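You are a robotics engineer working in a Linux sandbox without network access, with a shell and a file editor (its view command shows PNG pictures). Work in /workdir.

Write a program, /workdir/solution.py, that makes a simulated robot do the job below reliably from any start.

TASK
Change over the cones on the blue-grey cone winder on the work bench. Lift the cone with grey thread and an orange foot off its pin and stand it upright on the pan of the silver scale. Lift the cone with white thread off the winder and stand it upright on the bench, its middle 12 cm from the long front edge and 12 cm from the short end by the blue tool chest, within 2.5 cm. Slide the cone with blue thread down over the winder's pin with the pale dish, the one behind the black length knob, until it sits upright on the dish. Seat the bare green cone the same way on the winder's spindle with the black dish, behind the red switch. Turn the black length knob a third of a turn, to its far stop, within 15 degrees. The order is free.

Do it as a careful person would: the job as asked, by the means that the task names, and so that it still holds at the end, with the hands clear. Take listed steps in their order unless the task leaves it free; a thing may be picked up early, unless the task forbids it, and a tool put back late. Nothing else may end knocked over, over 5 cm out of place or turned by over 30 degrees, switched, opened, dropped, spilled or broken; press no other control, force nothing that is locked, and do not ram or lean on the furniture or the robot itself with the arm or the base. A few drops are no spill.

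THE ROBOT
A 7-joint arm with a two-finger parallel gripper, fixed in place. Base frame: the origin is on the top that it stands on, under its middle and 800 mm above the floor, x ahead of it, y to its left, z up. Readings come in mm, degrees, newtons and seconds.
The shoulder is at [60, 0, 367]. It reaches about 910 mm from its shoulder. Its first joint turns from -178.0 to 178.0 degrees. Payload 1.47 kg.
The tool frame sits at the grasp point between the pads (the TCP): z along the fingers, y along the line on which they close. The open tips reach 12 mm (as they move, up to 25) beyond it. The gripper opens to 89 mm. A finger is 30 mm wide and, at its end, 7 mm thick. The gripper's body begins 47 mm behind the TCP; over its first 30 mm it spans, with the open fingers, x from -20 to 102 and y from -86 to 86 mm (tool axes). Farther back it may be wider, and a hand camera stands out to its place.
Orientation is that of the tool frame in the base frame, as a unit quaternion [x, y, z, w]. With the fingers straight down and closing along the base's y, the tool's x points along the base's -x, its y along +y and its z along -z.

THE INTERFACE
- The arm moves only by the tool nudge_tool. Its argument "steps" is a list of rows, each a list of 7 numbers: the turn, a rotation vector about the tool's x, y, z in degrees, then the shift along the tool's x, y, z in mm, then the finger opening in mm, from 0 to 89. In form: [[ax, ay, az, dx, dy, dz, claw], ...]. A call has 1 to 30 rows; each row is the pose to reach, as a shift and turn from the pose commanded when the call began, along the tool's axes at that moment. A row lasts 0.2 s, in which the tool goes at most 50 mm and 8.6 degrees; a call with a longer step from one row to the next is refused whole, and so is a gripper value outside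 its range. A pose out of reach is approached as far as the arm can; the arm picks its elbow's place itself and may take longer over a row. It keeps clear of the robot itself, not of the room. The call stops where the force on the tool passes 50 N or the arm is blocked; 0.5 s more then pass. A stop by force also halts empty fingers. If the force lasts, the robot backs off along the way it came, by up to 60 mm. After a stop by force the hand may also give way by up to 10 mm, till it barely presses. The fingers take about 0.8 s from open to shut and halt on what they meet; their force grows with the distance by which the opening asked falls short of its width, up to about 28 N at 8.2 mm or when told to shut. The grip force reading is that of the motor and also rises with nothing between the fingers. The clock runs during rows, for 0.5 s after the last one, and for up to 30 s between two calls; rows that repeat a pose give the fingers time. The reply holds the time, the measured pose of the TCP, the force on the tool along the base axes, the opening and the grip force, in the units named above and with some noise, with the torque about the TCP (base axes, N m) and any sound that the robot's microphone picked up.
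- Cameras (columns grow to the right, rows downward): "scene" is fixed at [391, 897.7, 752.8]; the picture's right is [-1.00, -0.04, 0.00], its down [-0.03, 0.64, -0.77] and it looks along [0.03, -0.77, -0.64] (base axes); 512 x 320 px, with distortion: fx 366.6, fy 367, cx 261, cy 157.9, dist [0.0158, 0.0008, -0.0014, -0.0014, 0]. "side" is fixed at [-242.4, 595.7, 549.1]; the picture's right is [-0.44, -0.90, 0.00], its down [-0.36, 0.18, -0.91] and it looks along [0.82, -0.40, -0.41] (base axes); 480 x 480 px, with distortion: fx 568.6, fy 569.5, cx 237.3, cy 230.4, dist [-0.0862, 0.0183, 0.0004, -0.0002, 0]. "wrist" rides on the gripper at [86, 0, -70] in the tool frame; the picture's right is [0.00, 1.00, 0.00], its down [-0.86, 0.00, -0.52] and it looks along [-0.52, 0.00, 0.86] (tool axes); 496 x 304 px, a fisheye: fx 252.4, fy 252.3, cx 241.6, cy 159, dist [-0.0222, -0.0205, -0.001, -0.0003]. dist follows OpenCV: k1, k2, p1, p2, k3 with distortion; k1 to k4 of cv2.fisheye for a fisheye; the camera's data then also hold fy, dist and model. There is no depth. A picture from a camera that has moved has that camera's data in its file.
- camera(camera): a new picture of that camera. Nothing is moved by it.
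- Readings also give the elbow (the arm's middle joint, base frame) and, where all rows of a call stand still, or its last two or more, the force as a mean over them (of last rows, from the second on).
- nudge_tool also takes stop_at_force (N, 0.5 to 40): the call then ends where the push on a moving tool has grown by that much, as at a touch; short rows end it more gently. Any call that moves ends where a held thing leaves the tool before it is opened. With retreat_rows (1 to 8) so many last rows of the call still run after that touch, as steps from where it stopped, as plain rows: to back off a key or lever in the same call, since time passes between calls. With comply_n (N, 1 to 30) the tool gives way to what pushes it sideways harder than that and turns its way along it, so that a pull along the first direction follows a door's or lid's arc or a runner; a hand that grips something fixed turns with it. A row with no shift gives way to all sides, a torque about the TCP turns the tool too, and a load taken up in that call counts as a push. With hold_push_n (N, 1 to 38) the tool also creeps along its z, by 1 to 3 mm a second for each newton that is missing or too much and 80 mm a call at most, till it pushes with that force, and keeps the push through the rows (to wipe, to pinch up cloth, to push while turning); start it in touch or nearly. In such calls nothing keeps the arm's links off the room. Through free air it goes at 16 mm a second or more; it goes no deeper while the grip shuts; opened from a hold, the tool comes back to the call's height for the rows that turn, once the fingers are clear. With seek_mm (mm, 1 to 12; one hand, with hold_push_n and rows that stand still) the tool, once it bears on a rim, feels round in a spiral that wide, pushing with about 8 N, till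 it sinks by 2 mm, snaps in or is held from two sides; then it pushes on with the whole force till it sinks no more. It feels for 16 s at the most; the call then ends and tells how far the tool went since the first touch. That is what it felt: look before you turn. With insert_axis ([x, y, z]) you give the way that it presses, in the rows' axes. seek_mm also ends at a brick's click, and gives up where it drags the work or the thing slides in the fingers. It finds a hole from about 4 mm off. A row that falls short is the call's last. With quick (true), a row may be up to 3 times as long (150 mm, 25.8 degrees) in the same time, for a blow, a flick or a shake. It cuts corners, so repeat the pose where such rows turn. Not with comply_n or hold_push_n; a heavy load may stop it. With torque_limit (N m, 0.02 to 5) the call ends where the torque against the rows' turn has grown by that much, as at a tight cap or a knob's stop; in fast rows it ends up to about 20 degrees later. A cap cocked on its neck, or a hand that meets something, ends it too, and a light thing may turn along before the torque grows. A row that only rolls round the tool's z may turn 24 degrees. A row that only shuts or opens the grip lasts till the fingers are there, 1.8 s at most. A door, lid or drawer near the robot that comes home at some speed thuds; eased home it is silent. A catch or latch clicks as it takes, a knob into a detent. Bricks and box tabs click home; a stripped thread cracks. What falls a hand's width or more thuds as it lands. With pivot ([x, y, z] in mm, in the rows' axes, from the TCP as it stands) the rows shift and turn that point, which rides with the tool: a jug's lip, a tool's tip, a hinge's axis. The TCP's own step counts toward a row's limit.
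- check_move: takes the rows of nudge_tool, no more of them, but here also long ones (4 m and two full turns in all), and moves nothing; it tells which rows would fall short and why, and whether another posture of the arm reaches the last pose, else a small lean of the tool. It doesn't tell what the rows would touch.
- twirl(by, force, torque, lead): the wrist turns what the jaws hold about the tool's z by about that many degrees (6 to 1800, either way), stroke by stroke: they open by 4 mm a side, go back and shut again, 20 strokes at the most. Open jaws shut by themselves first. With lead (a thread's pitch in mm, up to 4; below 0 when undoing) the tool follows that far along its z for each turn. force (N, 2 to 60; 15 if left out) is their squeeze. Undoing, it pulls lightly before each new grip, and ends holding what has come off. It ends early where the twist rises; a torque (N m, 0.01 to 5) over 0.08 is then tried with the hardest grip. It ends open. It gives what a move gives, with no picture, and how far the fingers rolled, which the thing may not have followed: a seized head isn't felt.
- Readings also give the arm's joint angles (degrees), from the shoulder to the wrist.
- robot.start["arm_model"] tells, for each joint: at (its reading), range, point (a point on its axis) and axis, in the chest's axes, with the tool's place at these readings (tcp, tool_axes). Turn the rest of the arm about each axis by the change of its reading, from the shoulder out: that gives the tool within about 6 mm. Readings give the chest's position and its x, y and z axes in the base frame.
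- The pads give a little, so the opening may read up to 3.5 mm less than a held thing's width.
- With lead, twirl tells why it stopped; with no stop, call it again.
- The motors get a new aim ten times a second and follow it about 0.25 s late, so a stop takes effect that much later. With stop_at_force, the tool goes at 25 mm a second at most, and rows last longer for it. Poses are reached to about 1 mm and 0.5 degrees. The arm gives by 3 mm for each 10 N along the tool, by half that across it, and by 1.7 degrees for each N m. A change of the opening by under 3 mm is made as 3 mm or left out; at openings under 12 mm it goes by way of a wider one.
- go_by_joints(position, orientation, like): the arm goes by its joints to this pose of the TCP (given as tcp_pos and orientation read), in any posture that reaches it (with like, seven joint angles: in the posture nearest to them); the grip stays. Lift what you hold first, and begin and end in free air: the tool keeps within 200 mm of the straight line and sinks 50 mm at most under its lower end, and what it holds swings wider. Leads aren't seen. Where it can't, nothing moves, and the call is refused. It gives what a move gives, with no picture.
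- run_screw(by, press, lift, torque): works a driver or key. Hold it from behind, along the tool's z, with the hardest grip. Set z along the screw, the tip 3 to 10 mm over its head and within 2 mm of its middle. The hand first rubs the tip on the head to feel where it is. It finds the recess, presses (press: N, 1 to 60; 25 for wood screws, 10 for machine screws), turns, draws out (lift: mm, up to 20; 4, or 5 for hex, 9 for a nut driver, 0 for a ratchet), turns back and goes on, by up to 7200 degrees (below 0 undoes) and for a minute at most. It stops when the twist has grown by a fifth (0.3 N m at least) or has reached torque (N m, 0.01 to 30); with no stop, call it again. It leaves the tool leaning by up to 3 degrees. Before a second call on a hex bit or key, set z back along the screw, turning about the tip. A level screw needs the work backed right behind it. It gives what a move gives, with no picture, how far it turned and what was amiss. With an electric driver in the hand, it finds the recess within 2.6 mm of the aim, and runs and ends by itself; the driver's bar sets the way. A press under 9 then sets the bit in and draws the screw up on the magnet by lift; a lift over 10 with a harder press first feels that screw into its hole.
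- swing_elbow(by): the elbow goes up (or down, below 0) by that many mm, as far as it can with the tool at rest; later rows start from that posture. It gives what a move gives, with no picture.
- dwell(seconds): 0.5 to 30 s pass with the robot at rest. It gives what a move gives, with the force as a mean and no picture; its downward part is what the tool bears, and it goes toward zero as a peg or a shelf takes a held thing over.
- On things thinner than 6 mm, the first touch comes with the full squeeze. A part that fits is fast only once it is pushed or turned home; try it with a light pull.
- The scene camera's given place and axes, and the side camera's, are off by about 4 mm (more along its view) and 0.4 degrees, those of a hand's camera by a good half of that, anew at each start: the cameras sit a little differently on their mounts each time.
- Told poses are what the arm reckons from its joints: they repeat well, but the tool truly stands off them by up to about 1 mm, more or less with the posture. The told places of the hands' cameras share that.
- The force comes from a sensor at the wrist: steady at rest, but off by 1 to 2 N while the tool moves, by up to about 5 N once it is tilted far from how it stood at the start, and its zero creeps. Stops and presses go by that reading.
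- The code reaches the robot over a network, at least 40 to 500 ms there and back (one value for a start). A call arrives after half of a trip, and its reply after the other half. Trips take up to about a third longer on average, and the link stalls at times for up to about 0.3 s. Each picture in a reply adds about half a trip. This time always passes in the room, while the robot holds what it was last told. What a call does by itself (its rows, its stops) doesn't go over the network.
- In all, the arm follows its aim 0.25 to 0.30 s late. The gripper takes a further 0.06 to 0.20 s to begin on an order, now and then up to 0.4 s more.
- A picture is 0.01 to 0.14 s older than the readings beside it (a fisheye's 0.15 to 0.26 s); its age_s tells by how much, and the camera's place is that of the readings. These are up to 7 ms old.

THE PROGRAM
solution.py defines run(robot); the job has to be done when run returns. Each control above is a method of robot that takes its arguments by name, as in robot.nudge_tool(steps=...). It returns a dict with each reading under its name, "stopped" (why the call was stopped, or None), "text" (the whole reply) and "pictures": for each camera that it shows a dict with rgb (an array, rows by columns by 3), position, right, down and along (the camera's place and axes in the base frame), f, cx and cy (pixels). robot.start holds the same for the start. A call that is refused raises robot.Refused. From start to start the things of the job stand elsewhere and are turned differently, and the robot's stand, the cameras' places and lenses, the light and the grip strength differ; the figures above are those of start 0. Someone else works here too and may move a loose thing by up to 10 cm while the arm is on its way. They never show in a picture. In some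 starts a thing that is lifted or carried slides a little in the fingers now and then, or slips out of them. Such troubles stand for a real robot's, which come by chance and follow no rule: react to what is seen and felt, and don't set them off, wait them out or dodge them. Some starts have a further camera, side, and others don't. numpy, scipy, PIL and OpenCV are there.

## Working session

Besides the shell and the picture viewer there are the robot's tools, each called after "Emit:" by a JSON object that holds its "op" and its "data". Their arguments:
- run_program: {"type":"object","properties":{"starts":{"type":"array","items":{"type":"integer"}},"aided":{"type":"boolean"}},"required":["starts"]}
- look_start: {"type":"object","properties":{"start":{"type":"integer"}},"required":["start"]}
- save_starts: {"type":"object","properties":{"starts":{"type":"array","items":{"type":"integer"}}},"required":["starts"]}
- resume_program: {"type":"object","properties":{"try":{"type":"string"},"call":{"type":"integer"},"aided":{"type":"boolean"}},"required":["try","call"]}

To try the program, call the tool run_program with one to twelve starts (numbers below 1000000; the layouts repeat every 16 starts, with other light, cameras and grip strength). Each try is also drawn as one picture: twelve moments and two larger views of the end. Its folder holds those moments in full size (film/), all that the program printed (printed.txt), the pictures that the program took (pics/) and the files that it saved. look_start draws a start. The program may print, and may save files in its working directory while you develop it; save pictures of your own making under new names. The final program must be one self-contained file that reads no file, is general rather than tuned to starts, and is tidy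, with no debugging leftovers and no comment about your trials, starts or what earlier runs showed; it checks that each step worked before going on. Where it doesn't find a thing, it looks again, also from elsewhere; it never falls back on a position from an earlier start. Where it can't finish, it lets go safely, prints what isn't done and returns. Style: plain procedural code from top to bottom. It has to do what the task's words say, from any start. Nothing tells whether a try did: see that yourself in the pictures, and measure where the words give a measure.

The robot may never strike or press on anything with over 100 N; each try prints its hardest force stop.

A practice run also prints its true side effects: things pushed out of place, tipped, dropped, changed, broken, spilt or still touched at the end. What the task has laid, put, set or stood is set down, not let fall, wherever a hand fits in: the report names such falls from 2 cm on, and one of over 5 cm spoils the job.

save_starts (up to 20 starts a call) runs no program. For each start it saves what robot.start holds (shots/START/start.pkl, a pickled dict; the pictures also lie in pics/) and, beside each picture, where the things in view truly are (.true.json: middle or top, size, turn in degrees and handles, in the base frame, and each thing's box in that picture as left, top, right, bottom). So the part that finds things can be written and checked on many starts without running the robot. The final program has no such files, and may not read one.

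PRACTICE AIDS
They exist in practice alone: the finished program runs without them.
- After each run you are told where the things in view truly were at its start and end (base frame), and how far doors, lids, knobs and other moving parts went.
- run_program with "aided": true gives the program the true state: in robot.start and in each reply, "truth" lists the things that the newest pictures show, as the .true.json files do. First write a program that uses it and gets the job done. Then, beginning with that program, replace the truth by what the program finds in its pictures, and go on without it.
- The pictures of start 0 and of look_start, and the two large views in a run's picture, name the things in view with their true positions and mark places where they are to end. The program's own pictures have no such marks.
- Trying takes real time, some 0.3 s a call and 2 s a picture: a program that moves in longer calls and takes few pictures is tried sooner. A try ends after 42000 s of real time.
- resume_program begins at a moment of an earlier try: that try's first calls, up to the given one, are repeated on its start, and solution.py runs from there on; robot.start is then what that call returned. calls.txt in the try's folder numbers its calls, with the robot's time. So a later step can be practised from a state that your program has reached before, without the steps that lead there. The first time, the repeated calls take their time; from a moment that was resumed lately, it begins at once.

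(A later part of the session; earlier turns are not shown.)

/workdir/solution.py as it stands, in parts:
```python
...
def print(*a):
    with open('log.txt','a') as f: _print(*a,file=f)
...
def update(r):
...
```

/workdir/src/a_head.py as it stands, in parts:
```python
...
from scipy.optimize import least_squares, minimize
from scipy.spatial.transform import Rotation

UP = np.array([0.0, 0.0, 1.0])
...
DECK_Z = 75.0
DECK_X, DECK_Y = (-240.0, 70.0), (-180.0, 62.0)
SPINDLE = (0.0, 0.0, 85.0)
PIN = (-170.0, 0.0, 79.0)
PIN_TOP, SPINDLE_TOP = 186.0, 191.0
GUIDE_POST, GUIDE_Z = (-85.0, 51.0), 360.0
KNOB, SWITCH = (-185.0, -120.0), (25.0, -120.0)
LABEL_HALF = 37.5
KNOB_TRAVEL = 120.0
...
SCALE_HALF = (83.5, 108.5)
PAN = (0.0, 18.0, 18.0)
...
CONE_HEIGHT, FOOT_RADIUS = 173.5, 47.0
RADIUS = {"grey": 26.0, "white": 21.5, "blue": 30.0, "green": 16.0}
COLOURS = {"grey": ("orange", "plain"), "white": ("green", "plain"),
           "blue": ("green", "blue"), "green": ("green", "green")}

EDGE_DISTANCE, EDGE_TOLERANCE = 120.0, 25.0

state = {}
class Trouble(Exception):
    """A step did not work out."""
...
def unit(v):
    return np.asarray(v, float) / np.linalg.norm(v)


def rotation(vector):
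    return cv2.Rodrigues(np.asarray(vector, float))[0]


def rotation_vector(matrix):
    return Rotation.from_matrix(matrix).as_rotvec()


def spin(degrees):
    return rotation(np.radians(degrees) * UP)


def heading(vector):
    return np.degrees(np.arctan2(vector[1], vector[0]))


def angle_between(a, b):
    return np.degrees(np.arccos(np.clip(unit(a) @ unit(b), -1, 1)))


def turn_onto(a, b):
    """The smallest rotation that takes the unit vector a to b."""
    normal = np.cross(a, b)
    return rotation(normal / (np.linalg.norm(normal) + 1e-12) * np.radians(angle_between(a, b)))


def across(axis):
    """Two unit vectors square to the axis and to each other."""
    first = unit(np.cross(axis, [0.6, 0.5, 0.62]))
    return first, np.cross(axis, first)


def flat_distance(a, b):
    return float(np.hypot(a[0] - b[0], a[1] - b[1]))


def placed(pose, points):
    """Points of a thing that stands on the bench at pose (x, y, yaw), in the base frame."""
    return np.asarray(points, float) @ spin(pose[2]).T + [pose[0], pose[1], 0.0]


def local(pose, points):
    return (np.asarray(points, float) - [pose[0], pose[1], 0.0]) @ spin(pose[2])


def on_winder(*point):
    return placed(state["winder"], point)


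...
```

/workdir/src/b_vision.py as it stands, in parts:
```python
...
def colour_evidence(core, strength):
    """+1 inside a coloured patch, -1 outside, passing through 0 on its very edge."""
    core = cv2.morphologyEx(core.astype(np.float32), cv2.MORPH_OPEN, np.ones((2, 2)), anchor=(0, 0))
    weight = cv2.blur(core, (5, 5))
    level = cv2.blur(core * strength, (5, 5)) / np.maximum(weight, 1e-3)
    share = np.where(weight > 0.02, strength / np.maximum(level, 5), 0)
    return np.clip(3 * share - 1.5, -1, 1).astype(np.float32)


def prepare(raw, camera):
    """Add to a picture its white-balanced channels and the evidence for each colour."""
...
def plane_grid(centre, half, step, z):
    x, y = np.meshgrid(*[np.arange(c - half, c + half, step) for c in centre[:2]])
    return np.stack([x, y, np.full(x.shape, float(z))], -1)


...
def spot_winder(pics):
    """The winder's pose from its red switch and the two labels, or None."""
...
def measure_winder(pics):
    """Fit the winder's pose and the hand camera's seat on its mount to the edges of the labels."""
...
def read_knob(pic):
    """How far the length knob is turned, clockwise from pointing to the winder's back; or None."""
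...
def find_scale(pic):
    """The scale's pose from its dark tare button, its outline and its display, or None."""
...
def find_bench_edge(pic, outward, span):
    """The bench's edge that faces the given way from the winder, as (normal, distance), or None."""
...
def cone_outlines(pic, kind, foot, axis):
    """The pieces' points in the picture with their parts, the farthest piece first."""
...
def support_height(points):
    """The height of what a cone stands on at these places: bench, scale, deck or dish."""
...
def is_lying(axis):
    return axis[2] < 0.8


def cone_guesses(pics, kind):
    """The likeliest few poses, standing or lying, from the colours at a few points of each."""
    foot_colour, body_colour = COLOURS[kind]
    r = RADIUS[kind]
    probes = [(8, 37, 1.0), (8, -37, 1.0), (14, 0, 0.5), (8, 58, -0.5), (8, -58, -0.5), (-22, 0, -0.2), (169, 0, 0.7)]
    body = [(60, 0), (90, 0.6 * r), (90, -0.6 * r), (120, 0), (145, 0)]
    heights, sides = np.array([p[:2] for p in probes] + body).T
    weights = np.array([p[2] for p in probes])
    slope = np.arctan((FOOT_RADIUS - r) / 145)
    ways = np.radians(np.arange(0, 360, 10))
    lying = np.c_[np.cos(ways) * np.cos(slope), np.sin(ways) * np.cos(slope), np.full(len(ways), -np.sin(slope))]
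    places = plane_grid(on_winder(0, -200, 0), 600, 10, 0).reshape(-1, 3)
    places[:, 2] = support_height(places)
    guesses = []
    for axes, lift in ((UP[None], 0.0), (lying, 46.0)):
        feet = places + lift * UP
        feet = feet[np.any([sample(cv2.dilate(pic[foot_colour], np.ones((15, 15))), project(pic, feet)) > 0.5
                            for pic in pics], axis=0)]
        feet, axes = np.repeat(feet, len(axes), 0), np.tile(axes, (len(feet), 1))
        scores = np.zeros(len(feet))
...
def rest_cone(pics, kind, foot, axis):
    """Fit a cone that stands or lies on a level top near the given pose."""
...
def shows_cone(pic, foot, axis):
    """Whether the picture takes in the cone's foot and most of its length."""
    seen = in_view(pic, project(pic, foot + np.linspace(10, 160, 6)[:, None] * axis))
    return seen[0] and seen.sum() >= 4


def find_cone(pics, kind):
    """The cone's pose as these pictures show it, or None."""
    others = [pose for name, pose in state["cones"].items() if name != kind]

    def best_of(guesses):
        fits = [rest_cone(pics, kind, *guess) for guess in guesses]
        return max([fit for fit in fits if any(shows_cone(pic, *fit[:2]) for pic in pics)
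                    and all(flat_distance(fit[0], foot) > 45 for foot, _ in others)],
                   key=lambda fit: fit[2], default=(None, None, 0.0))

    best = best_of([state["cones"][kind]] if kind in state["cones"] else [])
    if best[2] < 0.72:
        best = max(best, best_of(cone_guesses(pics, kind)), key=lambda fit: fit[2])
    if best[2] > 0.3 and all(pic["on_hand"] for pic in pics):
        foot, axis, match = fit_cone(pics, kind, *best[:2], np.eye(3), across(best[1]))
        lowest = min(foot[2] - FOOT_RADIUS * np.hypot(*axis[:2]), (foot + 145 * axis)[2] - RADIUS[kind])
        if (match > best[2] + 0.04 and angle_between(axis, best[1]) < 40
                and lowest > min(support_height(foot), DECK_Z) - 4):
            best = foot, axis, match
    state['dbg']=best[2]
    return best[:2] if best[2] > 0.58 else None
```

```bash
cd /workdir && python3 - <<'E'
s=open('src/b_vision.py').read()
a=s.index('def find_cone')
s=s[:a]+'''def without_cones(pic, kinds):
    """The picture with these cones blanked out."""
    keep = np.ones(pic["open"].shape, np.uint8)
    for kind in kinds:
        for uv, _ in cone_outlines(pic, kind, *state["cones"][kind]):
            cv2.fillConvexPoly(keep, cv2.convexHull(np.round(uv).astype(np.int32)), 0)
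    keep = cv2.erode(keep, np.ones((3, 3)))
    return dict(pic, **{name: pic[name] * keep for name in ("green", "orange", "blue", "plain", "open")})


def find_cone(pics, kind, centre, reach):
    """The cone's pose as these pictures show it, within reach of the centre; or None."""
    others = [name for name in state["cones"] if name != kind]
    masked = [without_cones(pic, others) for pic in pics]

    def best_of(guesses):
        fits = [rest_cone(masked, kind, *guess) for guess in guesses]
        return max([fit for fit in fits if any(shows_cone(pic, *fit[:2]) for pic in pics)],
                   key=lambda fit: fit[2], default=(None, None, 0.0))

    best = best_of([state["cones"][kind]] if kind in state["cones"] else [])
    if best[2] < 0.72:
        best = max(best, best_of(cone_guesses(masked, kind, centre, reach)), key=lambda fit: fit[2])
    if best[2] > 0.3:
        foot, axis, match = fit_cone(masked, kind, *best[:2], np.eye(3), across(best[1]))
        lowest = min(foot[2] - FOOT_RADIUS * np.hypot(*axis[:2]), (foot + 145 * axis)[2] - RADIUS[kind])
        if (match > best[2] + 0.04 and angle_between(axis, best[1]) < 40
                and lowest > min(support_height(foot), DECK_Z) - 4):
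            best = foot, axis, match
    return best[:2] if best[2] > 0.58 else None
'''
s=s.replace('def cone_guesses(pics, kind):','def cone_guesses(pics, kind, centre, reach):').replace('plane_grid(on_winder(0, -200, 0), 600, 10, 0)','plane_grid(centre, reach, 10, 0)')
open('src/b_vision.py','w').write(s)

s=open('src/a_head.py').read()
s=s.replace('from scipy.spatial.transform import Rotation','from scipy.spatial.distance import cdist\nfrom scipy.spatial.transform import Rotation')
s=s.replace('''EDGE_DISTANCE, EDGE_TOLERANCE = 120.0, 25.0
''','''# The job.
ORDER = ("grey", "green", "white", "knob", "blue")
EDGE_DISTANCE = 120.0
TOLERANCE = {"grey": 22.0, "green": 18.0, "white": 15.0, "blue": 18.0, "knob": 9.0}
MOST_TRIES = 6

# Places of the tool from which its camera overlooks the bench: x, y, z and yaw in the winder's frame.
VIEWS = [(-30, -400, 380, 150), (170, -300, 380, 120), (-60, -190, 340, 95),
         (130, -380, 400, 90), (-120, -330, 400, 130), (200, -170, 400, 100), (-150, -200, 380, 120)]

# The way off the pin, under its thread guide: how far the foot is drawn toward the hand,
# its height over the dish, and the lean of the cone's top toward the hand.
PIN_WAY = [(0, 80, 0), (9, 116, 10), (24, 126, 10), (90, 128, 10)]
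PIN_YAWS = (115, 120, 110, 105)
''')
s=s.replace('''def flat_distance(a, b):''','''def level(vector):
    return unit([vector[0], vector[1], 0.0])


def flat_distance(a, b):''')
open('src/a_head.py','w').write(s)
s=open('src/b_vision.py').read()
s=s.replace('''    level = cv2.blur(core * strength, (5, 5)) / np.maximum(weight, 1e-3)
    share = np.where(weight > 0.02, strength / np.maximum(level, 5), 0)''','''    full = cv2.blur(core * strength, (5, 5)) / np.maximum(weight, 1e-3)
    share = np.where(weight > 0.02, strength / np.maximum(full, 5), 0)''')
open('src/b_vision.py','w').write(s)
E
cat > src/c_arm.py <<'E'


# ---------------------------------------------------------------- the arm and the room round it

def tool_axes(yaw, pitch):
    """The tool's axes, as columns, when it points along this heading and this far below level."""
    along = spin(yaw) @ [np.cos(np.radians(pitch)), 0, -np.sin(np.radians(pitch))]
    side = spin(yaw)[:, 1]
    return np.column_stack([np.cross(side, along), side, along])


def from_shoulder(point):
    return np.asarray(point) - state["shoulder"]


def arm_pose(joints):
    """The tool's place and axes at these joint angles, then each joint's place and axis."""
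    model = state["arm"]
    turn, shift, points, axes = np.eye(3), state["chest"], [], []
    for angle, zero, point, axis in zip(joints, model["at"], np.array(model["point"]), np.array(model["axis"])):
        points.append(turn @ point + shift)
        axes.append(turn @ axis)
        step = rotation(axis * np.radians(angle - zero))
        turn, shift = turn @ step, shift + turn @ (point - step @ point)
    return turn @ model["tcp"] + shift, turn @ np.array(model["tool_axes"]).T, np.array(points), np.array(axes)


def solve_arm(p, R, joints, rounds):
    """Joint angles near the given ones that bring the tool to a pose, and by how much they miss it."""
    low, high = np.array(state["arm"]["range"]).T
    joints = np.array(joints, float)
    for count in range(rounds):
        place, axes, points, hinges = arm_pose(joints)
        miss = np.r_[p - place, 300 * rotation_vector(R @ axes.T)]
        jacobian = np.vstack([np.cross(hinges, place - points).T, 300 * hinges.T])
        inverse = jacobian.T @ np.linalg.inv(jacobian @ jacobian.T + (4 + 0.05 * miss @ miss) * np.eye(6))
        pull = 0.5 * (np.maximum(low + 20 - joints, 0) - np.maximum(joints - high + 20, 0))
        pull[2] -= 0.3 * joints[2]
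        step = np.degrees(inverse @ miss) + (count < 0.6 * rounds) * (pull - inverse @ jacobian @ pull)
        joints = np.clip(joints + step * min(1, 23 / (np.abs(step).max() + 1e-9)), low + 2, high - 2)
    return joints, np.linalg.norm(miss)


def usual_posture(p, R):
    """Joint angles for a pose with the elbow up; None if they would be cramped or at full stretch."""
    azimuth = heading(from_shoulder(p - 247 * R[:, 2]))
    roll = (azimuth - heading(np.cross(R[:, 1], UP))) % 360 - 180
    joints, miss = solve_arm(p, R, [azimuth, 0, 0, 90, 0, 70, np.clip(roll, -165, 165)], 40)
    return joints if miss < 1 and joints[3] > 35 and joints[5] > 15 and abs(joints[6]) < 167 else None


def rod(a, b, radius, step=6):
    """A row of balls (x, y, z, radius) from a to b."""
    count = int(np.linalg.norm(b - a) / step) + 2
    return np.c_[np.linspace(a, b, count), np.full(count, radius)]


def cone_balls(kind, foot, axis):
    angles = np.arange(14)[:, None] * np.pi / 7
    first, second = across(axis)
    rim = foot + 9 * axis + 37 * (np.cos(angles) * first + np.sin(angles) * second)
    r = RADIUS[kind]
    return np.vstack([np.c_[rim, np.full(14, 10.0)], rod(foot + 32 * axis, foot + (162 - r) * axis, r, 12),
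                      [[*(foot + 158 * axis), 14]]])


def slab(pose, xs, ys, top):
    """A layer of balls under a level top."""
    x, y = np.meshgrid(*[np.linspace(a + 10, b - 10, int((b - a) / 20)) for a, b in (xs, ys)])
    return np.c_[placed(pose, np.c_[x.ravel(), y.ravel(), np.full(x.size, top - 11)]), np.full(x.size, 12.0)]


def obstacles(but=None):
    """The winder, the scale and the cones as balls."""
    guide = on_winder(*GUIDE_POST, GUIDE_Z)
    balls = [slab(state["winder"], DECK_X, DECK_Y, top) for top in (DECK_Z, DECK_Z / 2)]
    balls += [rod(on_winder(*GUIDE_POST, DECK_Z), guide, 3), rod(guide, on_winder(*PIN[:2], GUIDE_Z), 3),
              rod(on_winder(*PIN), on_winder(*PIN[:2], PIN_TOP - 3), 3),
              rod(on_winder(*SPINDLE), on_winder(*SPINDLE[:2], SPINDLE_TOP - 10), 10),
              [[*on_winder(*TENSION_DISC), 12], [*on_winder(*KNOB, 86), 22], [*on_winder(*SWITCH, 86), 22]]]
    if state["scale"] is not None:
        balls.append(slab(state["scale"], *[(-half, half) for half in SCALE_HALF], PAN[2]))
    return np.vstack(balls + [cone_balls(kind, *pose) for kind, pose in state["cones"].items() if kind != but])


def ball_gap(these, those):
    return (cdist(these[:, :3], those[:, :3]) - these[:, 3:] - those[:, 3]).min()


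def hand_boxes(opening):
    """The gripper, its camera and its fingers as boxes in the tool's frame: centres and half sizes."""
    inner = opening / 2
    tip = np.sqrt(55**2 - (inner - 9)**2) - 30
    boxes = [(-21, 21, -52, 52, -75, -47), (-28, 28, -54, 54, -115, -75), (-38, 38, -56, 56, -185, -115),
             (-44, 44, -44, 44, -290, -185), (-58, -30, -18, 18, -123, -84), (70, 105, -14, 14, -101, -66),
             (30, 75, -6, 6, -133, -90)]
    for half, thick, root, end in ((15, 7, 40, 0), (8, 12, 46, 6), (9, 27, 66, 44), (9, 42, 105, 62)):
        boxes += [(-half, half, inner, inner + thick, tip - root, tip - end),
                  (-half, half, -inner - thick, -inner, tip - root, tip - end)]
    boxes = np.array(boxes, float)
    return (boxes[:, ::2] + boxes[:, 1::2]) / 2, (boxes[:, 1::2] - boxes[:, ::2]) / 2


def hand_gap(p, R, opening, balls):
    """The least distance from the hand at this pose to the balls and to the bench."""
    centres, halves = hand_boxes(opening)
    bench = (p[2] + centres @ R[2] - halves @ np.abs(R[2])).min()
    points = (balls[:, :3] - p) @ R
    near = (np.abs(points - [25, 0, -130]) < [150, 160, 230]).all(1)
    beyond = np.abs(points[near, None] - centres) - halves
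    gaps = np.linalg.norm(np.maximum(beyond, 0), axis=2) + np.minimum(beyond.max(2), 0) - balls[near, 3:]
    return min(bench, gaps.min(initial=50))


def arm_gap(joints, balls):
    points = arm_pose(joints)[2]
    links = np.vstack([rod(points[3], points[5], 50, 30), rod(points[5], points[6], 52, 30)])
    return min(ball_gap(links, balls), (links[:, 2] - links[:, 3]).min())


def held_pose(p, R):
    """The foot and axis of the held cone when the tool is at this pose."""
    pitch = np.radians(state["held"]["pitch"])
    return p + R @ state["held"]["foot"], -R @ [np.cos(pitch), 0, np.sin(pitch)]


def poses_along(path, step, turn):
    """Poses from the present one through those of the path, at most so many mm and degrees apart."""
    poses, (p0, R0) = [], (state["p"], state["R"])
    for p, R in path:
        vector = rotation_vector(R0.T @ R)
        count = int(max(np.linalg.norm(p - p0) / step, np.degrees(np.linalg.norm(vector)) / turn)) + 1
        poses += [(p0 + (p - p0) * t, R0 @ rotation(vector * t)) for t in np.arange(1, count + 1) / count]
        p0, R0 = p, R
    return poses


def path_gaps(path, balls, step):
    """How near the hand and what it holds come to anything, pose by pose along a path."""
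    gaps = []
    for p, R in poses_along(path, step, 8):
        gap = hand_gap(p, R, state["width"] if state["held"] else max(state["width"], state["claw"]), balls)
        if state["held"]:
            load = cone_balls(state["held"]["kind"], *held_pose(p, R))
            gap = min(gap, ball_gap(load, balls), (load[:, 2] - load[:, 3]).min())
        gaps.append(gap)
    return np.array(gaps)


def arm_follows(path, balls):
    """Whether the arm can follow a path from its present posture, with its links clear."""
    joints = state["joints"]
    for p, R in poses_along(path, 40, 10):
        joints, miss = solve_arm(p, R, joints, 8)
        if miss > 5 or abs(joints[6]) > 171 or arm_gap(joints, balls) < 0:
            return False
    return True


def plan_route(p, R):
    """A short, low path to a pose that keeps well clear of everything; or None."""
    balls = obstacles()
    p0, R0 = state["p"], state["R"]
    vector = rotation_vector(R0.T @ R)
    front = spin(state["winder"][2]) @ [0, -1, 0]

    def waypoint(t, z, detour=0):
        return np.r_[(p0 + (p - p0) * t + detour * front)[:2], z], R0 @ rotation(vector * t)

    paths = [[(p, R)]]
    if path_gaps(paths[0], balls, 20).min() < 35:
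        paths += [[waypoint(first, z), waypoint(0.5, z, detour), waypoint(last, z), (p, R)]
                  for z in max(p0[2], p[2]) + np.array([0, 40, 90, 160]) for detour in (0, 120)
                  for first in (0, 0.3) for last in (0.6, 1)]
    rated = []
    for path in paths:
        gaps = path_gaps(path, balls, 20)
        if gaps.min() > min(3, gaps[-1] - 1):
            rated.append((len(gaps) + 0.04 * np.sum(np.maximum(35 - gaps, 0)**2), path))
    for _, path in sorted(rated, key=lambda item: item[0])[:8]:
        if arm_follows(path, balls):
            return path
    return None


# ---------------------------------------------------------------- orders to the robot

def note(reply):
    state["p"] = np.array(reply["tcp_pos"], float)
    state["R"] = Rotation.from_quat(reply["orientation"]).as_matrix()
    state["joints"], state["width"] = reply["joint angles"], reply["gripper_width"]


def command(control, **arguments):
    """Give an order that moves the arm. Returns why it stopped, or None."""
    try:
        reply = control(**arguments)
    except state["robot"].Refused as refusal:
        raise Trouble(f"the robot refused a move ({refusal})")
    note(reply)
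    if state["held"] and (state["width"] < 15 or "left the tool" in (reply["stopped"] or "")):
        kind, foot = state["held"]["kind"], held_pose(state["p"], state["R"])[0]
        state["cones"][kind] = np.r_[foot[:2], support_height(foot)], UP
        state["held"] = None
        state["unsure"].add(kind)
        raise Trouble(f"the {kind} cone slipped out of the fingers")
    return reply["stopped"]


def move(path, step=30, turn=6, **guard):
    """Take the tool through these poses. Returns whether it got to the last without being stopped."""
    poses = poses_along(path, step, turn)
    for first in range(0, len(poses), 30):
        p0, R0 = state["p"], state["R"]
        rows = [[*np.degrees(rotation_vector(R0.T @ R)), *((p - p0) @ R0), state["claw"]]
                for p, R in poses[first:first + 30]]
        if command(state["robot"].nudge_tool, steps=np.round(rows, 3).tolist(), **guard):
            return False
    return True


def go(path, step=30, **guard):
    if not move(path, step, **guard):
        raise Trouble("the arm was stopped on its way")


def set_fingers(opening):
    state["claw"] = float(opening)
    move([(state["p"], state["R"])])


def aloft(p):
    """A place high over everything, within easy reach, near p."""
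    radius = np.hypot(p[0], p[1])
    return np.r_[p[:2] * np.clip(radius, 330, 540) / radius, 450.0]


def swing_to(p, R):
    """Rise, then go by the joints to a pose aloft, in the usual posture."""
    joints = usual_posture(p, R)
    if joints is None:
        raise Trouble("a pose is out of reach")
    up = np.r_[state["p"][:2], max(state["p"][2], 380)]
    move([(up, state["R"]), (aloft(up), state["R"])])
    if state["p"][2] < 400:
        raise Trouble("the arm could not rise")
    if command(state["robot"].go_by_joints, position=p.tolist(), like=joints.tolist(),
               orientation=Rotation.from_matrix(R).as_quat().tolist()):
        raise Trouble("the arm was stopped on its way")


def travel(p, R):
    """Bring the tool through free air to a pose."""
    path = plan_route(p, R)
    if path is None:
        swing_to(aloft(p), R)
        path = plan_route(p, R)
    if path is None:
        raise Trouble("there is no clear way for the hand")
    go(path)


def look(camera="wrist"):
    return prepare(state["robot"].camera(camera=camera)["pictures"][camera], camera)
E
cat > src/d_task.py <<'E'


# ---------------------------------------------------------------- looking round

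def view_pose(x, y, z, yaw):
    return on_winder(x, y, z), tool_axes(state["winder"][2] + yaw, 90)


def look_from(pose):
    travel(*pose)
    return look()


def find_winder():
    """Find and measure the winder. Returns the pictures taken over the bench."""
    pics = [prepare(raw, camera) for camera, raw in state["robot"].start["pictures"].items()]
    for azimuth in (30, -20, 80, -70, 130, -120, None):
        state["winder"], state["mount"] = spot_winder(pics), np.zeros(6)
        if state["winder"] is not None and usual_posture(*view_pose(*VIEWS[0])) is not None:
            p, R = view_pose(*VIEWS[0])
            swing_to(aloft(p), R)
            pics = [look_from(view_pose(*view)) for view in VIEWS[:3]]
            state["winder"] = spot_winder(pics[1:])
            if state["winder"] is not None and measure_winder(pics):
                return pics
        if azimuth is not None:
            swing_to(aloft(spin(azimuth) @ [400, 0, 0]), tool_axes(azimuth - 40, 90))
            pics = [look("scene"), look()]
    state["winder"] = None
    raise Trouble("the winder was not found")


def first_found(find, pics):
    return next((found for found in map(find, pics) if found is not None), None)


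def update_cones(pics, kinds):
    for kind in kinds:
        pose = find_cone(pics, kind, on_winder(0, -200, 0), 600)
        if pose is None:
            state["unsure"].add(kind)
        else:
            state["cones"][kind] = pose
            state["unsure"].discard(kind)


def survey():
    """Find the winder, the scale, the bench's corner and the cones, from more places if need be."""
    pics = find_winder()
    edges = [None, None]
    for view in VIEWS[3:] + [None]:
        if state["scale"] is None:
            state["scale"] = first_found(find_scale, pics[1:] + pics[:1])
        for i, (outward, span) in enumerate((((0, -1, 0), (-320, 50)), ((-1, 0, 0), (200, 520)))):
            edges[i] = edges[i] or first_found(lambda pic: find_bench_edge(pic, outward, span), pics)
        update_cones(pics[-3:], [kind for kind in COLOURS if kind in state["unsure"]])
        if view is None or (state["scale"] is not None and all(edges) and not state["unsure"]):
            break
        pics.append(look_from(view_pose(*view)))
    state["edges"] = [edge for edge in edges if edge]


def search(kind):
    """Look for a cone, first where it was last and then all over the bench."""
    poses = [view_pose(*view) for view in VIEWS]
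    if kind in state["cones"]:
        place = state["cones"][kind][0]
        out = level(from_shoulder(place))
        poses[:0] = [(aloft(place - 190 * out + side * np.cross(UP, out)) - 70 * UP, tool_axes(heading(out) - 25, 90))
                     for side in (-70, 110)]
    pics = []
    for pose in poses:
        pics.append(look_from(pose))
        if len(pics) > 1:
            update_cones(pics[-2:], [kind])
            if kind not in state["unsure"]:
                return
    raise Trouble(f"the {kind} cone was not found")


def cone_shift(kind, pics):
    """Find a cone anew near its last place. Returns how far its middle is from there."""
    foot, axis = state["cones"][kind]
    pose = find_cone(pics, kind, foot, 170)
    if pose is None:
        state["unsure"].add(kind)
        raise Trouble(f"the {kind} cone is not where it was")
    state["cones"][kind] = pose
    return np.linalg.norm(pose[0] - foot + 85 * (pose[1] - axis))


def look_at_cone(kind):
    """Look till the cone is seen at rest. Returns the picture and whether it had been moved."""
    moved = False
    for count in range(8):
        pic = look()
        shift = cone_shift(kind, [pic])
        moved = moved or shift > 15
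        if count and shift < 4:
            break
    return pic, moved


def measure_held():
    """See how the cone sits in the fingers now."""
    held, p, R = state["held"], state["p"], state["R"]
    foot, axis = held_pose(p, R)
    new_foot, new_axis, match = fit_cone([look()], held["kind"], foot, axis, R.T, [R[:, 1]])
    if match > 0.7 and held["pitch"] < 120:
        grip = foot + (p - foot) @ axis * axis
        x, _, z = (new_axis + unit(grip - new_foot)) @ R
        pitch = np.degrees(np.arctan2(-z, -x))
        held["foot"] = (new_foot - p) @ R * [1, 0, 1]
        if abs(pitch - held["pitch"]) > 3:
            held["pitch"] = pitch


# ---------------------------------------------------------------- where things belong

def goal(kind):
    """Where the cone's foot is to stand; None if that place has not been found."""
    if kind == "grey":
        return None if state["scale"] is None else placed(state["scale"], PAN)
    if kind == "white":
        if len(state["edges"]) < 2:
            return None
        normals, distances = [np.array(part) for part in zip(*state["edges"])]
        return np.r_[np.linalg.solve(normals[:, :2], distances - EDGE_DISTANCE), 0.0]
    return on_winder(*(SPINDLE if kind == "green" else PIN))


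def is_done(step):
    if step == "knob":
        return abs(state["knob"] - KNOB_TRAVEL) < TOLERANCE[step]
    if step in state["unsure"] or step not in state["cones"] or goal(step) is None:
        return False
    foot, axis = state["cones"][step]
    return (flat_distance(foot, goal(step)) < TOLERANCE[step] and abs(foot[2] - goal(step)[2]) < 8
            and angle_between(axis, UP) < 6)


def in_the_way(step):
    """The cones that take up the place where this step's cone is to go."""
    if step == "knob":
        return []
    room = cone_balls(step, goal(step), UP)
    return [kind for kind, pose in state["cones"].items()
            if kind != step and ball_gap(room, cone_balls(kind, *pose)) < 12]


def threaded_on(foot, axis):
    """The seat, PIN or SPINDLE, whose shaft runs into this cone's foot; or None."""
    for seat, top in ((PIN, PIN_TOP), (SPINDLE, SPINDLE_TOP)):
        if flat_distance(foot, on_winder(*seat)) < 30 and foot[2] < top - 3 and not is_lying(axis):
            return seat
    return None


def free_spots():
    """Places on the open bench to stand the held cone for a while, the best first."""
    kind, balls = state["held"]["kind"], obstacles()
    goals = [goal(name) for name in COLOURS if goal(name) is not None]
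    rated = []
    for spot in placed(state["winder"], [(x, y, 0) for x in range(-240, 101, 20) for y in range(-460, -239, 20)]):
        if all(normal @ spot < distance - 75 for normal, distance in state["edges"]):
            gap = min(ball_gap(cone_balls(kind, spot, UP), balls), *[flat_distance(spot, g) - 95 for g in goals])
            rated.append((min(gap, 80) - 0.05 * flat_distance(spot, state["p"]), gap, spot))
    return [spot for _, gap, spot in sorted(rated, key=lambda item: -item[0]) if gap > 20]


# ---------------------------------------------------------------- taking and setting down

def is_side_grip(pitch):
    return abs(pitch - 90) > 30


def way_back(R):
    """The shift that draws the open hand off a cone."""
    return 15 * UP - 85 * level(R[:, 2]) if R[2, 2] > -0.7 else -80 * R[:, 2]


def yaw_choices(place):
    """Headings for the hand at a place, each with a penalty for being awkward."""
    if flat_distance(place, on_winder(*PIN)) < 30:
        return [(state["winder"][2] + yaw, 0.3 * rank) for rank, yaw in enumerate(PIN_YAWS)]
    azimuth = heading(from_shoulder(place))
    return [(azimuth - turn, 0.08 * abs(turn - 38)) for turn in range(13, 120, 5)]


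def best_pose(choices, balls):
    """Of choices (p, R, opening, penalty, ...) for the hand round a cone, the roomiest that the arm reaches."""
    rated = []
    for choice in choices:
        p, R, opening, penalty = choice[:4]
        gap = min(hand_gap(p + t * way_back(R), R, opening, balls) for t in (0, 0.15, 0.35, 0.6, 1))
        if gap > -3:
            rated.append((min(gap, 25) - penalty, choice))
    for _, choice in sorted(rated, key=lambda item: -item[0])[:40]:
        joints = usual_posture(*choice[:2])
        if joints is not None and arm_gap(joints, balls) > 3:
            return choice
    return None


def choose_grasp(kind):
    """How to take the cone as it now rests: (p, R, opening, penalty, pitch)."""
    foot, axis = state["cones"][kind]
    seat = threaded_on(foot, axis)
    if is_lying(axis):
        grips = [(heading(axis) + flip, pitch, height, 8, 0.02 * flip)
                 for flip, pitch in ((0, 25), (180, 155)) for height in (85, 100)]
    else:
        top = [(90, 128, 20 if kind == "blue" else 0)]
        side = [(35 if RADIUS[kind] < 24 else 28, height, 8 * (kind != "blue") + 0.05 * abs(height - 90))
                for height in (90, 80, 100)]
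        grips = [(yaw, pitch, height, 0, penalty + awkward) for yaw, awkward in yaw_choices(foot)
                 for pitch, height, penalty in {PIN: side, SPINDLE: top, None: top + side}[seat]]
    choices = []
    for yaw, pitch, height, short, penalty in grips:
        R = turn_onto(UP, axis) @ tool_axes(yaw, pitch)
        choices += [(foot + height * axis - short * R[:, 2], R, 2 * RADIUS[kind] + spare, penalty + tight, pitch)
                    for spare, tight in ((26, 0), (13, 7))]
    choice = best_pose(choices, obstacles(kind))
    if choice is None:
        raise Trouble(f"there is no room to take the {kind} cone")
    return choice


def approach(kind):
    """Bring the open hand up to a cone, following it if it has been moved. Returns the grasp."""
    for _ in range(4):
        p, R, state["claw"], _, _ = choose_grasp(kind)
        foot, axis = state["cones"][kind]
        if R[2, 2] > -0.7:
            yaw = heading(R[:, 2])
            travel(foot + spin(yaw) @ [-100, 0, 230], tool_axes(yaw, 65))
        else:
            travel(p + 1.75 * way_back(R), R)
        far, moved = look_at_cone(kind)
        if moved:
            continue
        p, R, state["claw"], _, _ = choose_grasp(kind)
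        travel(p + way_back(R), R)
        near, moved = look_at_cone(kind)
        if not moved:
            cone_shift(kind, [far, near])
            return choose_grasp(kind)
    raise Trouble(f"the {kind} cone does not keep still")


def take(kind):
    """Close the fingers on a cone where it rests."""
    p, R, state["claw"], _, pitch = approach(kind)
    travel(p + way_back(R), R)
    foot, axis = state["cones"][kind]
    state["unsure"].add(kind)
    move([(p, R)], step=10, stop_at_force=8)
    if np.linalg.norm(state["p"] - p) > 7:
        raise Trouble(f"the hand met something on its way to the {kind} cone")
    seen, _, match = fit_cone([look()], kind, foot, axis, np.eye(3)[:2])
    if pitch < 120 and (match < 0.4 or flat_distance(seen, foot) > 12):
        raise Trouble(f"the {kind} cone is not between the fingers")
    set_fingers(0)
    if abs(state["width"] - 2 * RADIUS[kind]) > 9:
        raise Trouble(f"the fingers missed the {kind} cone")
    state["held"] = {"kind": kind, "pitch": pitch, "foot": (foot - state["p"]) @ state["R"] * [1, 0, 1]}
    state["unsure"].discard(kind)
    del state["cones"][kind]


def holding_pose(foot, yaw, lean=0):
    """The tool's pose that puts the held cone's foot at a place, its top leaning back toward the hand."""
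    R = tool_axes(yaw, state["held"]["pitch"] - lean)
    return foot - R @ state["held"]["foot"], R


def pin_pose(yaw, back, height, lean):
    return holding_pose(on_winder(*PIN) + spin(yaw) @ [-back, 0, height], yaw, lean)


def tool_yaw():
    return heading(np.cross(state["R"][:, 1], UP))


def lift_clear():
    """Lift the held cone off its shaft, or up and away from what stands round it."""
    p, R = state["p"], state["R"]
    seat = threaded_on(*held_pose(p, R))
    if seat == PIN:
        yaw = tool_yaw()
        for way in (PIN_WAY[:1], PIN_WAY[1:3], PIN_WAY[3:]):
            go([pin_pose(yaw, *point) for point in way], step=6, stop_at_force=10)
            measure_held()
        return
    if seat == SPINDLE:
        go([(p + 15 * UP, R)], step=8, stop_at_force=10)
        go([(p + 150 * UP, R)], step=15)
    else:
        balls = obstacles()
        shifts = [np.zeros(3)] + [spin(yaw) @ [40, 0, 0] for yaw in range(0, 360, 15)]
        paths = [[(p + 8 * UP, R), (p + 45 * UP + shift, R), (p + 80 * UP + 2.5 * shift, R)] for shift in shifts]
        gaps = [path_gaps(path, balls, 10) for path in paths]
        go(paths[np.argmin([len(g) + np.mean(np.maximum(30 - g, 0)**2) for g in gaps])], step=8, stop_at_force=10)
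    measure_held()


def choose_yaw(spot):
    """The heading for the hand to set the held cone down on a spot; None if there is no room."""
    held = state["held"]
    flip = 180 * (held["pitch"] > 120)
    choice = best_pose([(*holding_pose(spot, yaw + flip), 2 * RADIUS[held["kind"]] + 20, awkward, yaw + flip)
                        for yaw, awkward in yaw_choices(spot)], obstacles())
    return choice and choice[4]


def lower_onto(spot, yaw):
    """Lower the held cone from over a spot till it is felt and seen to stand there."""
    for force in (4, 7, 10):
        p, R = holding_pose(spot, yaw)
        free = state["p"][2] < p[2] + 28 or move([(p + 25 * UP, R)], step=5, stop_at_force=force + 2)
        if free:
            below = np.r_[p[:2], min(p[2], state["p"][2]) - 12]
            free = move([(below, R)], step=2, stop_at_force=force)
        measure_held()
        if not free and held_pose(state["p"], state["R"])[0][2] < spot[2] + 10:
            return
    raise Trouble(f"the {state['held']['kind']} cone would not go down onto its place")


def release():
    """Open the fingers, draw back and see how the cone stands."""
    kind = state["held"]["kind"]
    state["cones"][kind] = held_pose(state["p"], state["R"])
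    state["held"] = None
    state["unsure"].add(kind)
    set_fingers(2 * RADIUS[kind] + 20)
    go([(state["p"] + way_back(state["R"]), state["R"])], step=15)
    cone_shift(kind, [look()])
    state["unsure"].discard(kind)


def put(spot):
    """Stand the held cone on a spot, over the shaft if there is one. Returns False if there is no room."""
    yaw = choose_yaw(spot)
    if yaw is None:
        return False
    seat = threaded_on(spot, UP)
    if seat == PIN:
        travel(*pin_pose(yaw, *PIN_WAY[-1]))
        for way in (PIN_WAY[2:], PIN_WAY[:2]):
            measure_held()
            go([pin_pose(yaw, *point) for point in reversed(way)], step=6, stop_at_force=10)
    else:
        over = spot + (SPINDLE_TOP - SPINDLE[2] if seat else 0) * UP
        travel(*holding_pose(over + 45 * UP, yaw))
        measure_held()
        go([holding_pose(over + 25 * UP, yaw)], step=6, stop_at_force=6)
    lower_onto(spot, yaw)
    release()
    return True


def park():
    """Stand the held cone on a free part of the bench."""
    for spot in free_spots()[:40:4]:
        if put(spot):
            return
    raise Trouble("there is no free place on the bench")


def move_cone(kind):
    """Take a cone to its place; or, if it can't go there as it is held, out of the way."""
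    if kind in state["unsure"]:
        search(kind)
    if is_done(kind):
        return
    take(kind)
    lift_clear()
    pitch = state["held"]["pitch"]
    suits = {"blue": pitch < 45, "green": not is_side_grip(pitch)}.get(kind, pitch < 120)
    if not (suits and not in_the_way(kind) and put(goal(kind))):
        park()


# ---------------------------------------------------------------- the length knob

def knob_pose(angle, height):
    """The tool over the knob's wing at this angle, leaning outward if it is a long reach."""
    knob = on_winder(*KNOB, 96)
    stretch = max(0, flat_distance(knob, state["shoulder"]) - 710)
    lean = rotation(np.cross(level(from_shoulder(knob)), UP) * stretch / 247)
    R = lean @ tool_axes(state["winder"][2] + 90 - angle, 90)
    return knob - (20 + height) * R[:, 2], R


def look_at_knob(angle):
    for height in (70, 100, 50):
        go([knob_pose(angle, height)])
        reading = read_knob(look())
        if reading is not None:
            state["knob"] = reading
            return reading
    raise Trouble("the length knob could not be read")


def turn_knob():
    """Take the knob's wing loosely and turn it clockwise till its stop is felt."""
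    state["claw"] = 30.0
    p, R = knob_pose(0, 70)
    clear = p + spin(state["winder"][2]) @ [40, -40, 130]
    travel(clear, R)
    angle = look_at_knob(0)
    if not is_done("knob"):
        if not -15 < angle < KNOB_TRAVEL:
            raise Trouble("the length knob points outside its scale")
        go([knob_pose(angle, 70)])
        go([knob_pose(angle, 0)], step=10, stop_at_force=8)
        set_fingers(0)
        if not 5 < state["width"] < 16:
            raise Trouble("the fingers missed the length knob")
        set_fingers(state["width"] + 3.5)
        move([knob_pose(a, 0) for a in np.linspace(angle, KNOB_TRAVEL + 25, 4)[1:]], turn=5.3, torque_limit=0.3)
        set_fingers(30)
        go([(p, state["R"])], step=15)
        look_at_knob(KNOB_TRAVEL)
        go([knob_pose(KNOB_TRAVEL / 2, 100)])
    go([(clear, R)])


# ---------------------------------------------------------------- the job

def let_go():
    """Set down what is held, on the bench unless it is caught on a shaft, and draw the hand back."""
    if state["held"] and not threaded_on(*held_pose(state["p"], state["R"])):
        try:
            park()
            return
        except Trouble as trouble:
            print(f"Setting the cone aside failed: {trouble}.")
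    if state["held"]:
        drop = held_pose(state["p"], state["R"])[0][2] + 15
        move([(state["p"] - drop * UP, state["R"])], step=4, stop_at_force=6)
        release()
    elif state["p"][2] < 340:
        if state["claw"] == 0 and state["width"] > 5:
            set_fingers(min(state["width"] + 18, 89))
        move([(state["p"] + way_back(state["R"]), state["R"])], step=10, stop_at_force=15)


def next_step(tries):
    """The first open step whose place is free; else one whose cone is in another's way; else None."""
    steps = [step for step in ORDER
             if not is_done(step) and tries[step] < MOST_TRIES and (step == "knob" or goal(step) is not None)]
    steps.sort(key=lambda step: tries[step] // 3)
    blocking = [kind for step in steps for kind in in_the_way(step)]
    ready = [step for step in steps if not in_the_way(step)] or [step for step in steps if step in blocking]
    return ready[0] if ready else None


def attempt(action, *arguments):
    """Do one step; if it goes wrong, say why and get the hand free again."""
    try:
        action(*arguments)
        return
    except Trouble as trouble:
        print(f"Trouble: {trouble}.")
    for _ in range(2):
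        try:
            let_go()
            return
        except Trouble as trouble:
            print(f"Trouble in letting go: {trouble}.")


def inspect():
    """Look over the bench again to see that every cone still stands where it was put."""
    pics = [look_from(view_pose(*view)) for view in reversed(VIEWS[:3])]
    scale = find_scale(pics[1])
    if scale is not None:
        state["scale"] = scale
    update_cones(pics, COLOURS)


def run(robot):
    start = robot.start
    chest = np.array(start["chest position"], float)
    state.update(robot=robot, arm=start["arm_model"], chest=chest, shoulder=chest + start["arm_model"]["point"][1],
                 claw=89.0, held=None, mount=np.zeros(6), winder=None, scale=None, edges=[], knob=0.0,
                 cones={}, unsure=set(COLOURS))
    note(start)
    attempt(survey)
    if state["winder"] is None:
        print("Not done: the whole job.")
        return
    tries = dict.fromkeys(ORDER, 0)
    while next_step(tries):
        while step := next_step(tries):
            tries[step] += 1
            if step == "knob":
                attempt(turn_knob)
            else:
                attempt(move_cone, step)
        attempt(inspect)
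    left = ["length knob" if step == "knob" else f"{step} cone" for step in ORDER if not is_done(step)]
    print(f"Not done: {', '.join(left)}." if left else "The cones are changed over and the length knob is at its stop.")
E
python3 - <<'E'
s=open('/workdir/src/a_head.py').read()
s=s.replace("GUIDE_POST, GUIDE_Z = (-85.0, 51.0), 360.0\n","GUIDE_POST, GUIDE_Z = (-85.0, 51.0), 360.0\nTENSION_DISC = (-85.0, 44.0, 203.0)\n")
s=s.replace('''COLOURS = {"grey": ("orange", "plain"), "white": ("green", "plain"),
           "blue": ("green", "blue"), "green": ("green", "green")}''','''COLOURS = {"grey": ("orange", "plain"), "green": ("green", "green"),
           "blue": ("green", "blue"), "white": ("green", "plain")}''')
open('/workdir/src/a_head.py','w').write(s)
E
cat > src/z_dev.py <<'E'


# ---------------------------------------------------------------- DEV ONLY
import pickle, time, inspect as _insp
np.set_printoptions(precision=1, suppress=True, linewidth=200)
DEV = {'shots': [], 't': 0, 'truth': None, 'n': 0}
def log(*a):
    with open('log.txt', 'a') as f: print('%5.1f' % DEV['t'], *a, file=f)
def wl(p): return local(state['winder'], p) if state.get('winder') is not None else p
def caller(n=2):
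    return '<'.join([f.function for f in _insp.stack(0)[n:] if f.function not in ('wrapped', 'attempt', 'run', 'go', 'move', 'command', '<lambda>', '<listcomp>')][:3])
def near_truth(c):
    T = DEV['truth']
    if not T: return ''
    T = T['things'] if isinstance(T, dict) else T
    cs = [t for t in T if t['name'].endswith(' cone')]
    if not cs: return ''
    t = min(cs, key=lambda t: np.linalg.norm(np.array(t['centre']) - c))
    return 'ERR %s true tilt %s' % (c - t['centre'], t['tilt'])
_command = command
def command(control, **arguments):
    def wrapped(**k):
        r = control(**k); DEV['t'] = r['time_s']; DEV['n'] += 1
        R = Rotation.from_quat(r['orientation']).as_matrix()
        log('#%d' % DEV['n'], caller(), 'n', len(k.get('steps', [])), wl(np.array(r['tcp_pos'])), 'yaw %.0f pitch %.0f' % (heading(np.cross(R[:, 1], UP)), np.degrees(np.arcsin(-R[2, 2]))),
            'F', r['force'], 'w', r['gripper_width'], 'q', np.round(r['joint angles']).astype(int), (r['stopped'] or '')[:60])
        return r
    return _command(wrapped, **arguments)
def look(camera='wrist'):
    r = state['robot'].camera(camera=camera); raw = r['pictures'][camera]; DEV['truth'] = r.get('truth'); DEV['n'] += 1
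    snap = {k: state.get(k) for k in ('mount', 'winder', 'scale', 'edges', 'p', 'R', 'joints', 'width', 'claw', 'knob', 'arm', 'chest', 'shoulder')}
    snap.update(cones=dict(state['cones']), held=state['held'] and dict(state['held']), unsure=set(state['unsure']))
    with open('shots.pkl', 'ab') as f: pickle.dump((caller(), camera, dict(raw, rgb=cv2.imencode('.png', raw['rgb'])[1]), snap, DEV['truth']), f)
    DEV['shots'].append(0); log('#%d look' % DEV['n'], len(DEV['shots']) - 1, caller())
    return prepare(raw, camera)
def spy(name, show):
    f = globals()[name]
    def wrapped(*a, **k):
        t = time.process_time(); r = f(*a, **k); log('  ', name, show(r, *a), '(%.1fs)' % (time.process_time() - t)); return r
    globals()[name] = wrapped
_fit = fit_cone
def fit_cone(*a):
    r = _fit(*a); DEV.setdefault('fits', []).append(round(float(r[2]), 2)); return r
def fits(): return sorted(DEV.pop('fits', []))[-3:]
spy('find_cone', lambda r, pics, kind, *a: (kind, len(pics), fits(), r and '%s tilt %.1f %s' % (wl(r[0]), angle_between(r[1], UP), near_truth(r[0] + 84 * r[1]))))
spy('measure_held', lambda r: (fits(), '%s pitch %.1f foot %s tilt %.1f %s' % (state['held']['foot'], state['held']['pitch'], wl(held_pose(state['p'], state['R'])[0]), angle_between(held_pose(state['p'], state['R'])[1], UP), near_truth(np.array([1, 84]) @ np.array(held_pose(state['p'], state['R']))))))
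spy('measure_winder', lambda r, *a: '%s %s %s' % (r, state['winder'], state['mount']))
spy('spot_winder', lambda r, *a: r)
spy('find_scale', lambda r, *a: r if r is None else '%s %.1f' % (wl(np.r_[r[:2], 0]), r[2]))
spy('find_bench_edge', lambda r, *a: r and '%.1f %.1f' % (heading(r[0]), r[1] - r[0] @ on_winder(0, 0, 0)))
spy('read_knob', lambda r, *a: r)
spy('plan_route', lambda r, *a: r and '%s gap %.0f' % (np.round([wl(p) for p, _ in r]).astype(int).tolist(), path_gaps(r, obstacles(), 20).min()))
spy('best_pose', lambda r, c, balls: r and 'yaw %.0f pitch %.0f z %.0f open %.0f gap %.1f' % (heading(np.cross(r[1][:, 1], UP)), np.degrees(np.arcsin(-r[1][2, 2])), r[0][2], r[2], min(hand_gap(r[0] + t * way_back(r[1]), r[1], r[2], balls) for t in (0, .15, .35, .6, 1))))
spy('next_step', lambda r, *a: r)
_init = Trouble.__init__
def _trouble(self, text): _init(self, text); log('TROUBLE', text)
Trouble.__init__ = _trouble
E
cat > build.sh <<'E'
#!/bin/bash
# build.sh [dev] [extra files]
cd /workdir
if [ "$1" = dev ]; then shift; cat src/[a-e]_*.py src/z_dev.py "$@" > solution.py; else cat src/[a-e]_*.py > solution.py; fi
python3 -c "import ast;ast.parse(open('solution.py').read())" && wc -l solution.py
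E
chmod +x build.sh; ./build.sh dev; python3 -V; python3 -m pyflakes solution.py 2>&1 | head
```

```text
1404 solution.py
Python 3.13.15
python3.13: No module named pyflakes
```

Emit:
{"op": "run_program", "data": {"starts": [0,7], "aided": true}}

```text
start 0: the program ran to its end; ended at 215 s after 123 calls; force stops 0; side effects: empty cone tipped; picture: runs/006_start0/film.png
truly, at the start (base frame, mm): wound bobbin cone middle [665.0, 64.0, 169.0], turned -135.0 degrees; bench scale pan top [331.0, 122.0, 18.0], turned -135.0 degrees; thread cone middle [785.0, 184.0, 163.0], turned -135.0 degrees; work bench top top [156.0, -14.0, 0.0], turned -135.0 degrees; thread cone middle [480.0, 385.0, 84.0], turned -57.0 degrees; winder supply pin top [785.0, 184.0, 79.0], turned -135.0 degrees; empty cone middle [298.0, 375.0, 84.0], turned 54.0 degrees; winder spindle seat top [665.0, 64.0, 85.0], turned -135.0 degrees; winder length dial middle [711.0, 279.0, 88.0], turned to 0.0 degrees (shut 0.0, open 120.0)
truly, at the end (base frame, mm): wound bobbin cone middle [334.0, 118.0, 102.0], turned -118.0 degrees; bench scale pan top [331.0, 122.0, 18.0], turned -135.0 degrees; thread cone middle [523.0, 507.0, 84.0], turned -123.0 degrees; work bench top top [156.0, -14.0, 0.0], turned -135.0 degrees; thread cone middle [785.0, 184.0, 163.0], turned -87.0 degrees; winder supply pin top [785.0, 184.0, 79.0], turned -135.0 degrees; empty cone middle [505.0, 311.0, 28.0], turned 170.0 degrees; winder spindle seat top [665.0, 64.0, 85.0], turned -135.0 degrees; winder length dial middle [711.0, 279.0, 88.0], turned to 120.0 degrees (shut 0.0, open 120.0); winder switch middle [562.0, 131.0, 88.0], turned to 0.1 degrees (shut 0.0, open 60.0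); bench scale middle [318.0, 134.0, 9.0], turned -135.0 degrees
truly, parts that move: winder length dial turns from 0 (shut) to 120 (open) degrees: 0 at the start, 0 to 120 on the way, 120 at the end; winder switch turns from 0 (shut) to 60 (open) degrees: 0 at the start, 0 to 0.1 on the way, 0.1 at the end; gauge plunger slides from 0 (shut) to 50 (open) mm: 49.8 at the start, 49.8 to 49.8 on the way, 49.8 at the end; thickness gauge needle turns from -5 (shut) to 305 (open) degrees: 298.8 at the start, 298.8 to 298.8 on the way, 298.8 at the end; bench scale tare button slides from 0 (shut) to 2 (open) mm: -0 at the start, -0 to -0 on the way, -0 at the end; winder spindle turns from 0 (shut) to 360 (open) degrees: 0 at the start, -1.1 to 0 on the way, -1.1 at the end; bench power switch turns from 0 (shut) to 90 (open) degrees: 90 at the start, 90 to 90 on the way, 90 at the end
solution.py:1372: RuntimeWarning: invalid value encountered in arcsin
  log('#%d' % DEV['n'], caller(), 'n', len(k.get('steps', [])), wl(np.array(r['tcp_pos'])), 'yaw %.0f pitch %.0f' % (heading(np.cross(R[:, 1], UP)), np.degrees(np.arcsin(-R[2, 2]))),
Trouble: the green cone slipped out of the fingers.
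Trouble: there is no room to take the green cone.
Trouble: there is no room to take the green cone.
Trouble: there is no room to take the green cone.
Trouble: there is no room to take the green cone.
Trouble: there is no room to take the green cone.
Not done: green cone.

start 7: the program ran to its end; ended at 309 s after 177 calls; force stops 0; side effects: none; picture: runs/006_start7/film.png
truly, at the start (base frame, mm): wound bobbin cone middle [629.0, 99.0, 169.0], turned -135.0 degrees; bench scale pan top [296.0, 157.0, 18.0], turned -135.0 degrees; thread cone middle [727.0, 170.0, 162.0], turned 43.0 degrees; work bench top top [120.0, 21.0, 0.0], turned -135.0 degrees; thread cone middle [467.0, 382.0, 84.0], turned -135.0 degrees; winder supply pin top [750.0, 219.0, 79.0], turned -135.0 degrees; empty cone middle [348.0, 331.0, 84.0], turned -151.0 degrees; winder spindle seat top [629.0, 99.0, 85.0], turned -135.0 degrees; winder length dial middle [675.0, 315.0, 88.0], turned to 0.0 degrees (shut 0.0, open 120.0); winder switch middle [527.0, 166.0, 88.0], turned to 0.0 degrees (shut 0.0, open 60.0); winder spindle middle [629.0, 99.0, 98.0], turned to 0.0 degrees (shut 0.0, open 360.0)
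truly, at the end (base frame, mm): wound bobbin cone middle [296.0, 154.0, 102.0], turned -114.0 degrees; bench scale pan top [296.0, 157.0, 18.0], turned -135.0 degrees; thread cone middle [489.0, 538.0, 84.0], turned 98.0 degrees; work bench top top [120.0, 21.0, 0.0], turned -135.0 degrees; thread cone middle [654.0, 267.0, 169.0], turned 161.0 degrees; winder supply pin top [750.0, 219.0, 79.0], turned -135.0 degrees; empty cone middle [630.0, 99.0, 169.0], turned 171.0 degrees; winder spindle seat top [629.0, 99.0, 85.0], turned -135.0 degrees; winder length dial middle [675.0, 315.0, 88.0], turned to 120.0 degrees (shut 0.0, open 120.0); winder switch middle [527.0, 166.0, 88.0], turned to 0.0 degrees (shut 0.0, open 60.0); bench scale middle [283.0, 170.0, 9.0], turned -135.0 degrees
truly, parts that move: winder length dial turns from 0 (shut) to 120 (open) degrees: 0 at the start, 0 to 120 on the way, 120 at the end; winder switch turns from 0 (shut) to 60 (open) degrees: 0 at the start, 0 to 0 on the way, 0 at the end; winder spindle turns from 0 (shut) to 360 (open) degrees: 0 at the start, -5.5 to 0 on the way, -5.5 at the end; gauge plunger slides from 0 (shut) to 50 (open) mm: 49.8 at the start, 49.8 to 49.8 on the way, 49.8 at the end; thickness gauge needle turns from -5 (shut) to 305 (open) degrees: 298.8 at the start, 298.8 to 298.8 on the way, 298.8 at the end; bench scale tare button slides from 0 (shut) to 2 (open) mm: -0 at the start, -0 to -0 on the way, -0 at the end; bench power switch turns from 0 (shut) to 90 (open) degrees: 90 at the start, 90 to 90 on the way, 90 at the end
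solution.py:1372: RuntimeWarning: invalid value encountered in arcsin
  log('#%d' % DEV['n'], caller(), 'n', len(k.get('steps', [])), wl(np.array(r['tcp_pos'])), 'yaw %.0f pitch %.0f' % (heading(np.cross(R[:, 1], UP)), np.degrees(np.arcsin(-R[2, 2]))),
Trouble: the white cone is not where it was.
Trouble: the white cone is not where it was.
Trouble: the blue cone would not go down onto its place.
Trouble in letting go: the blue cone is not where it was.
Trouble: the blue cone is not where it was.
Trouble: the blue cone is not where it was.
Trouble: the blue cone is not where it was.
Trouble: the blue cone is not where it was.
Trouble: the blue cone is not where it was.
Not done: blue cone.
```

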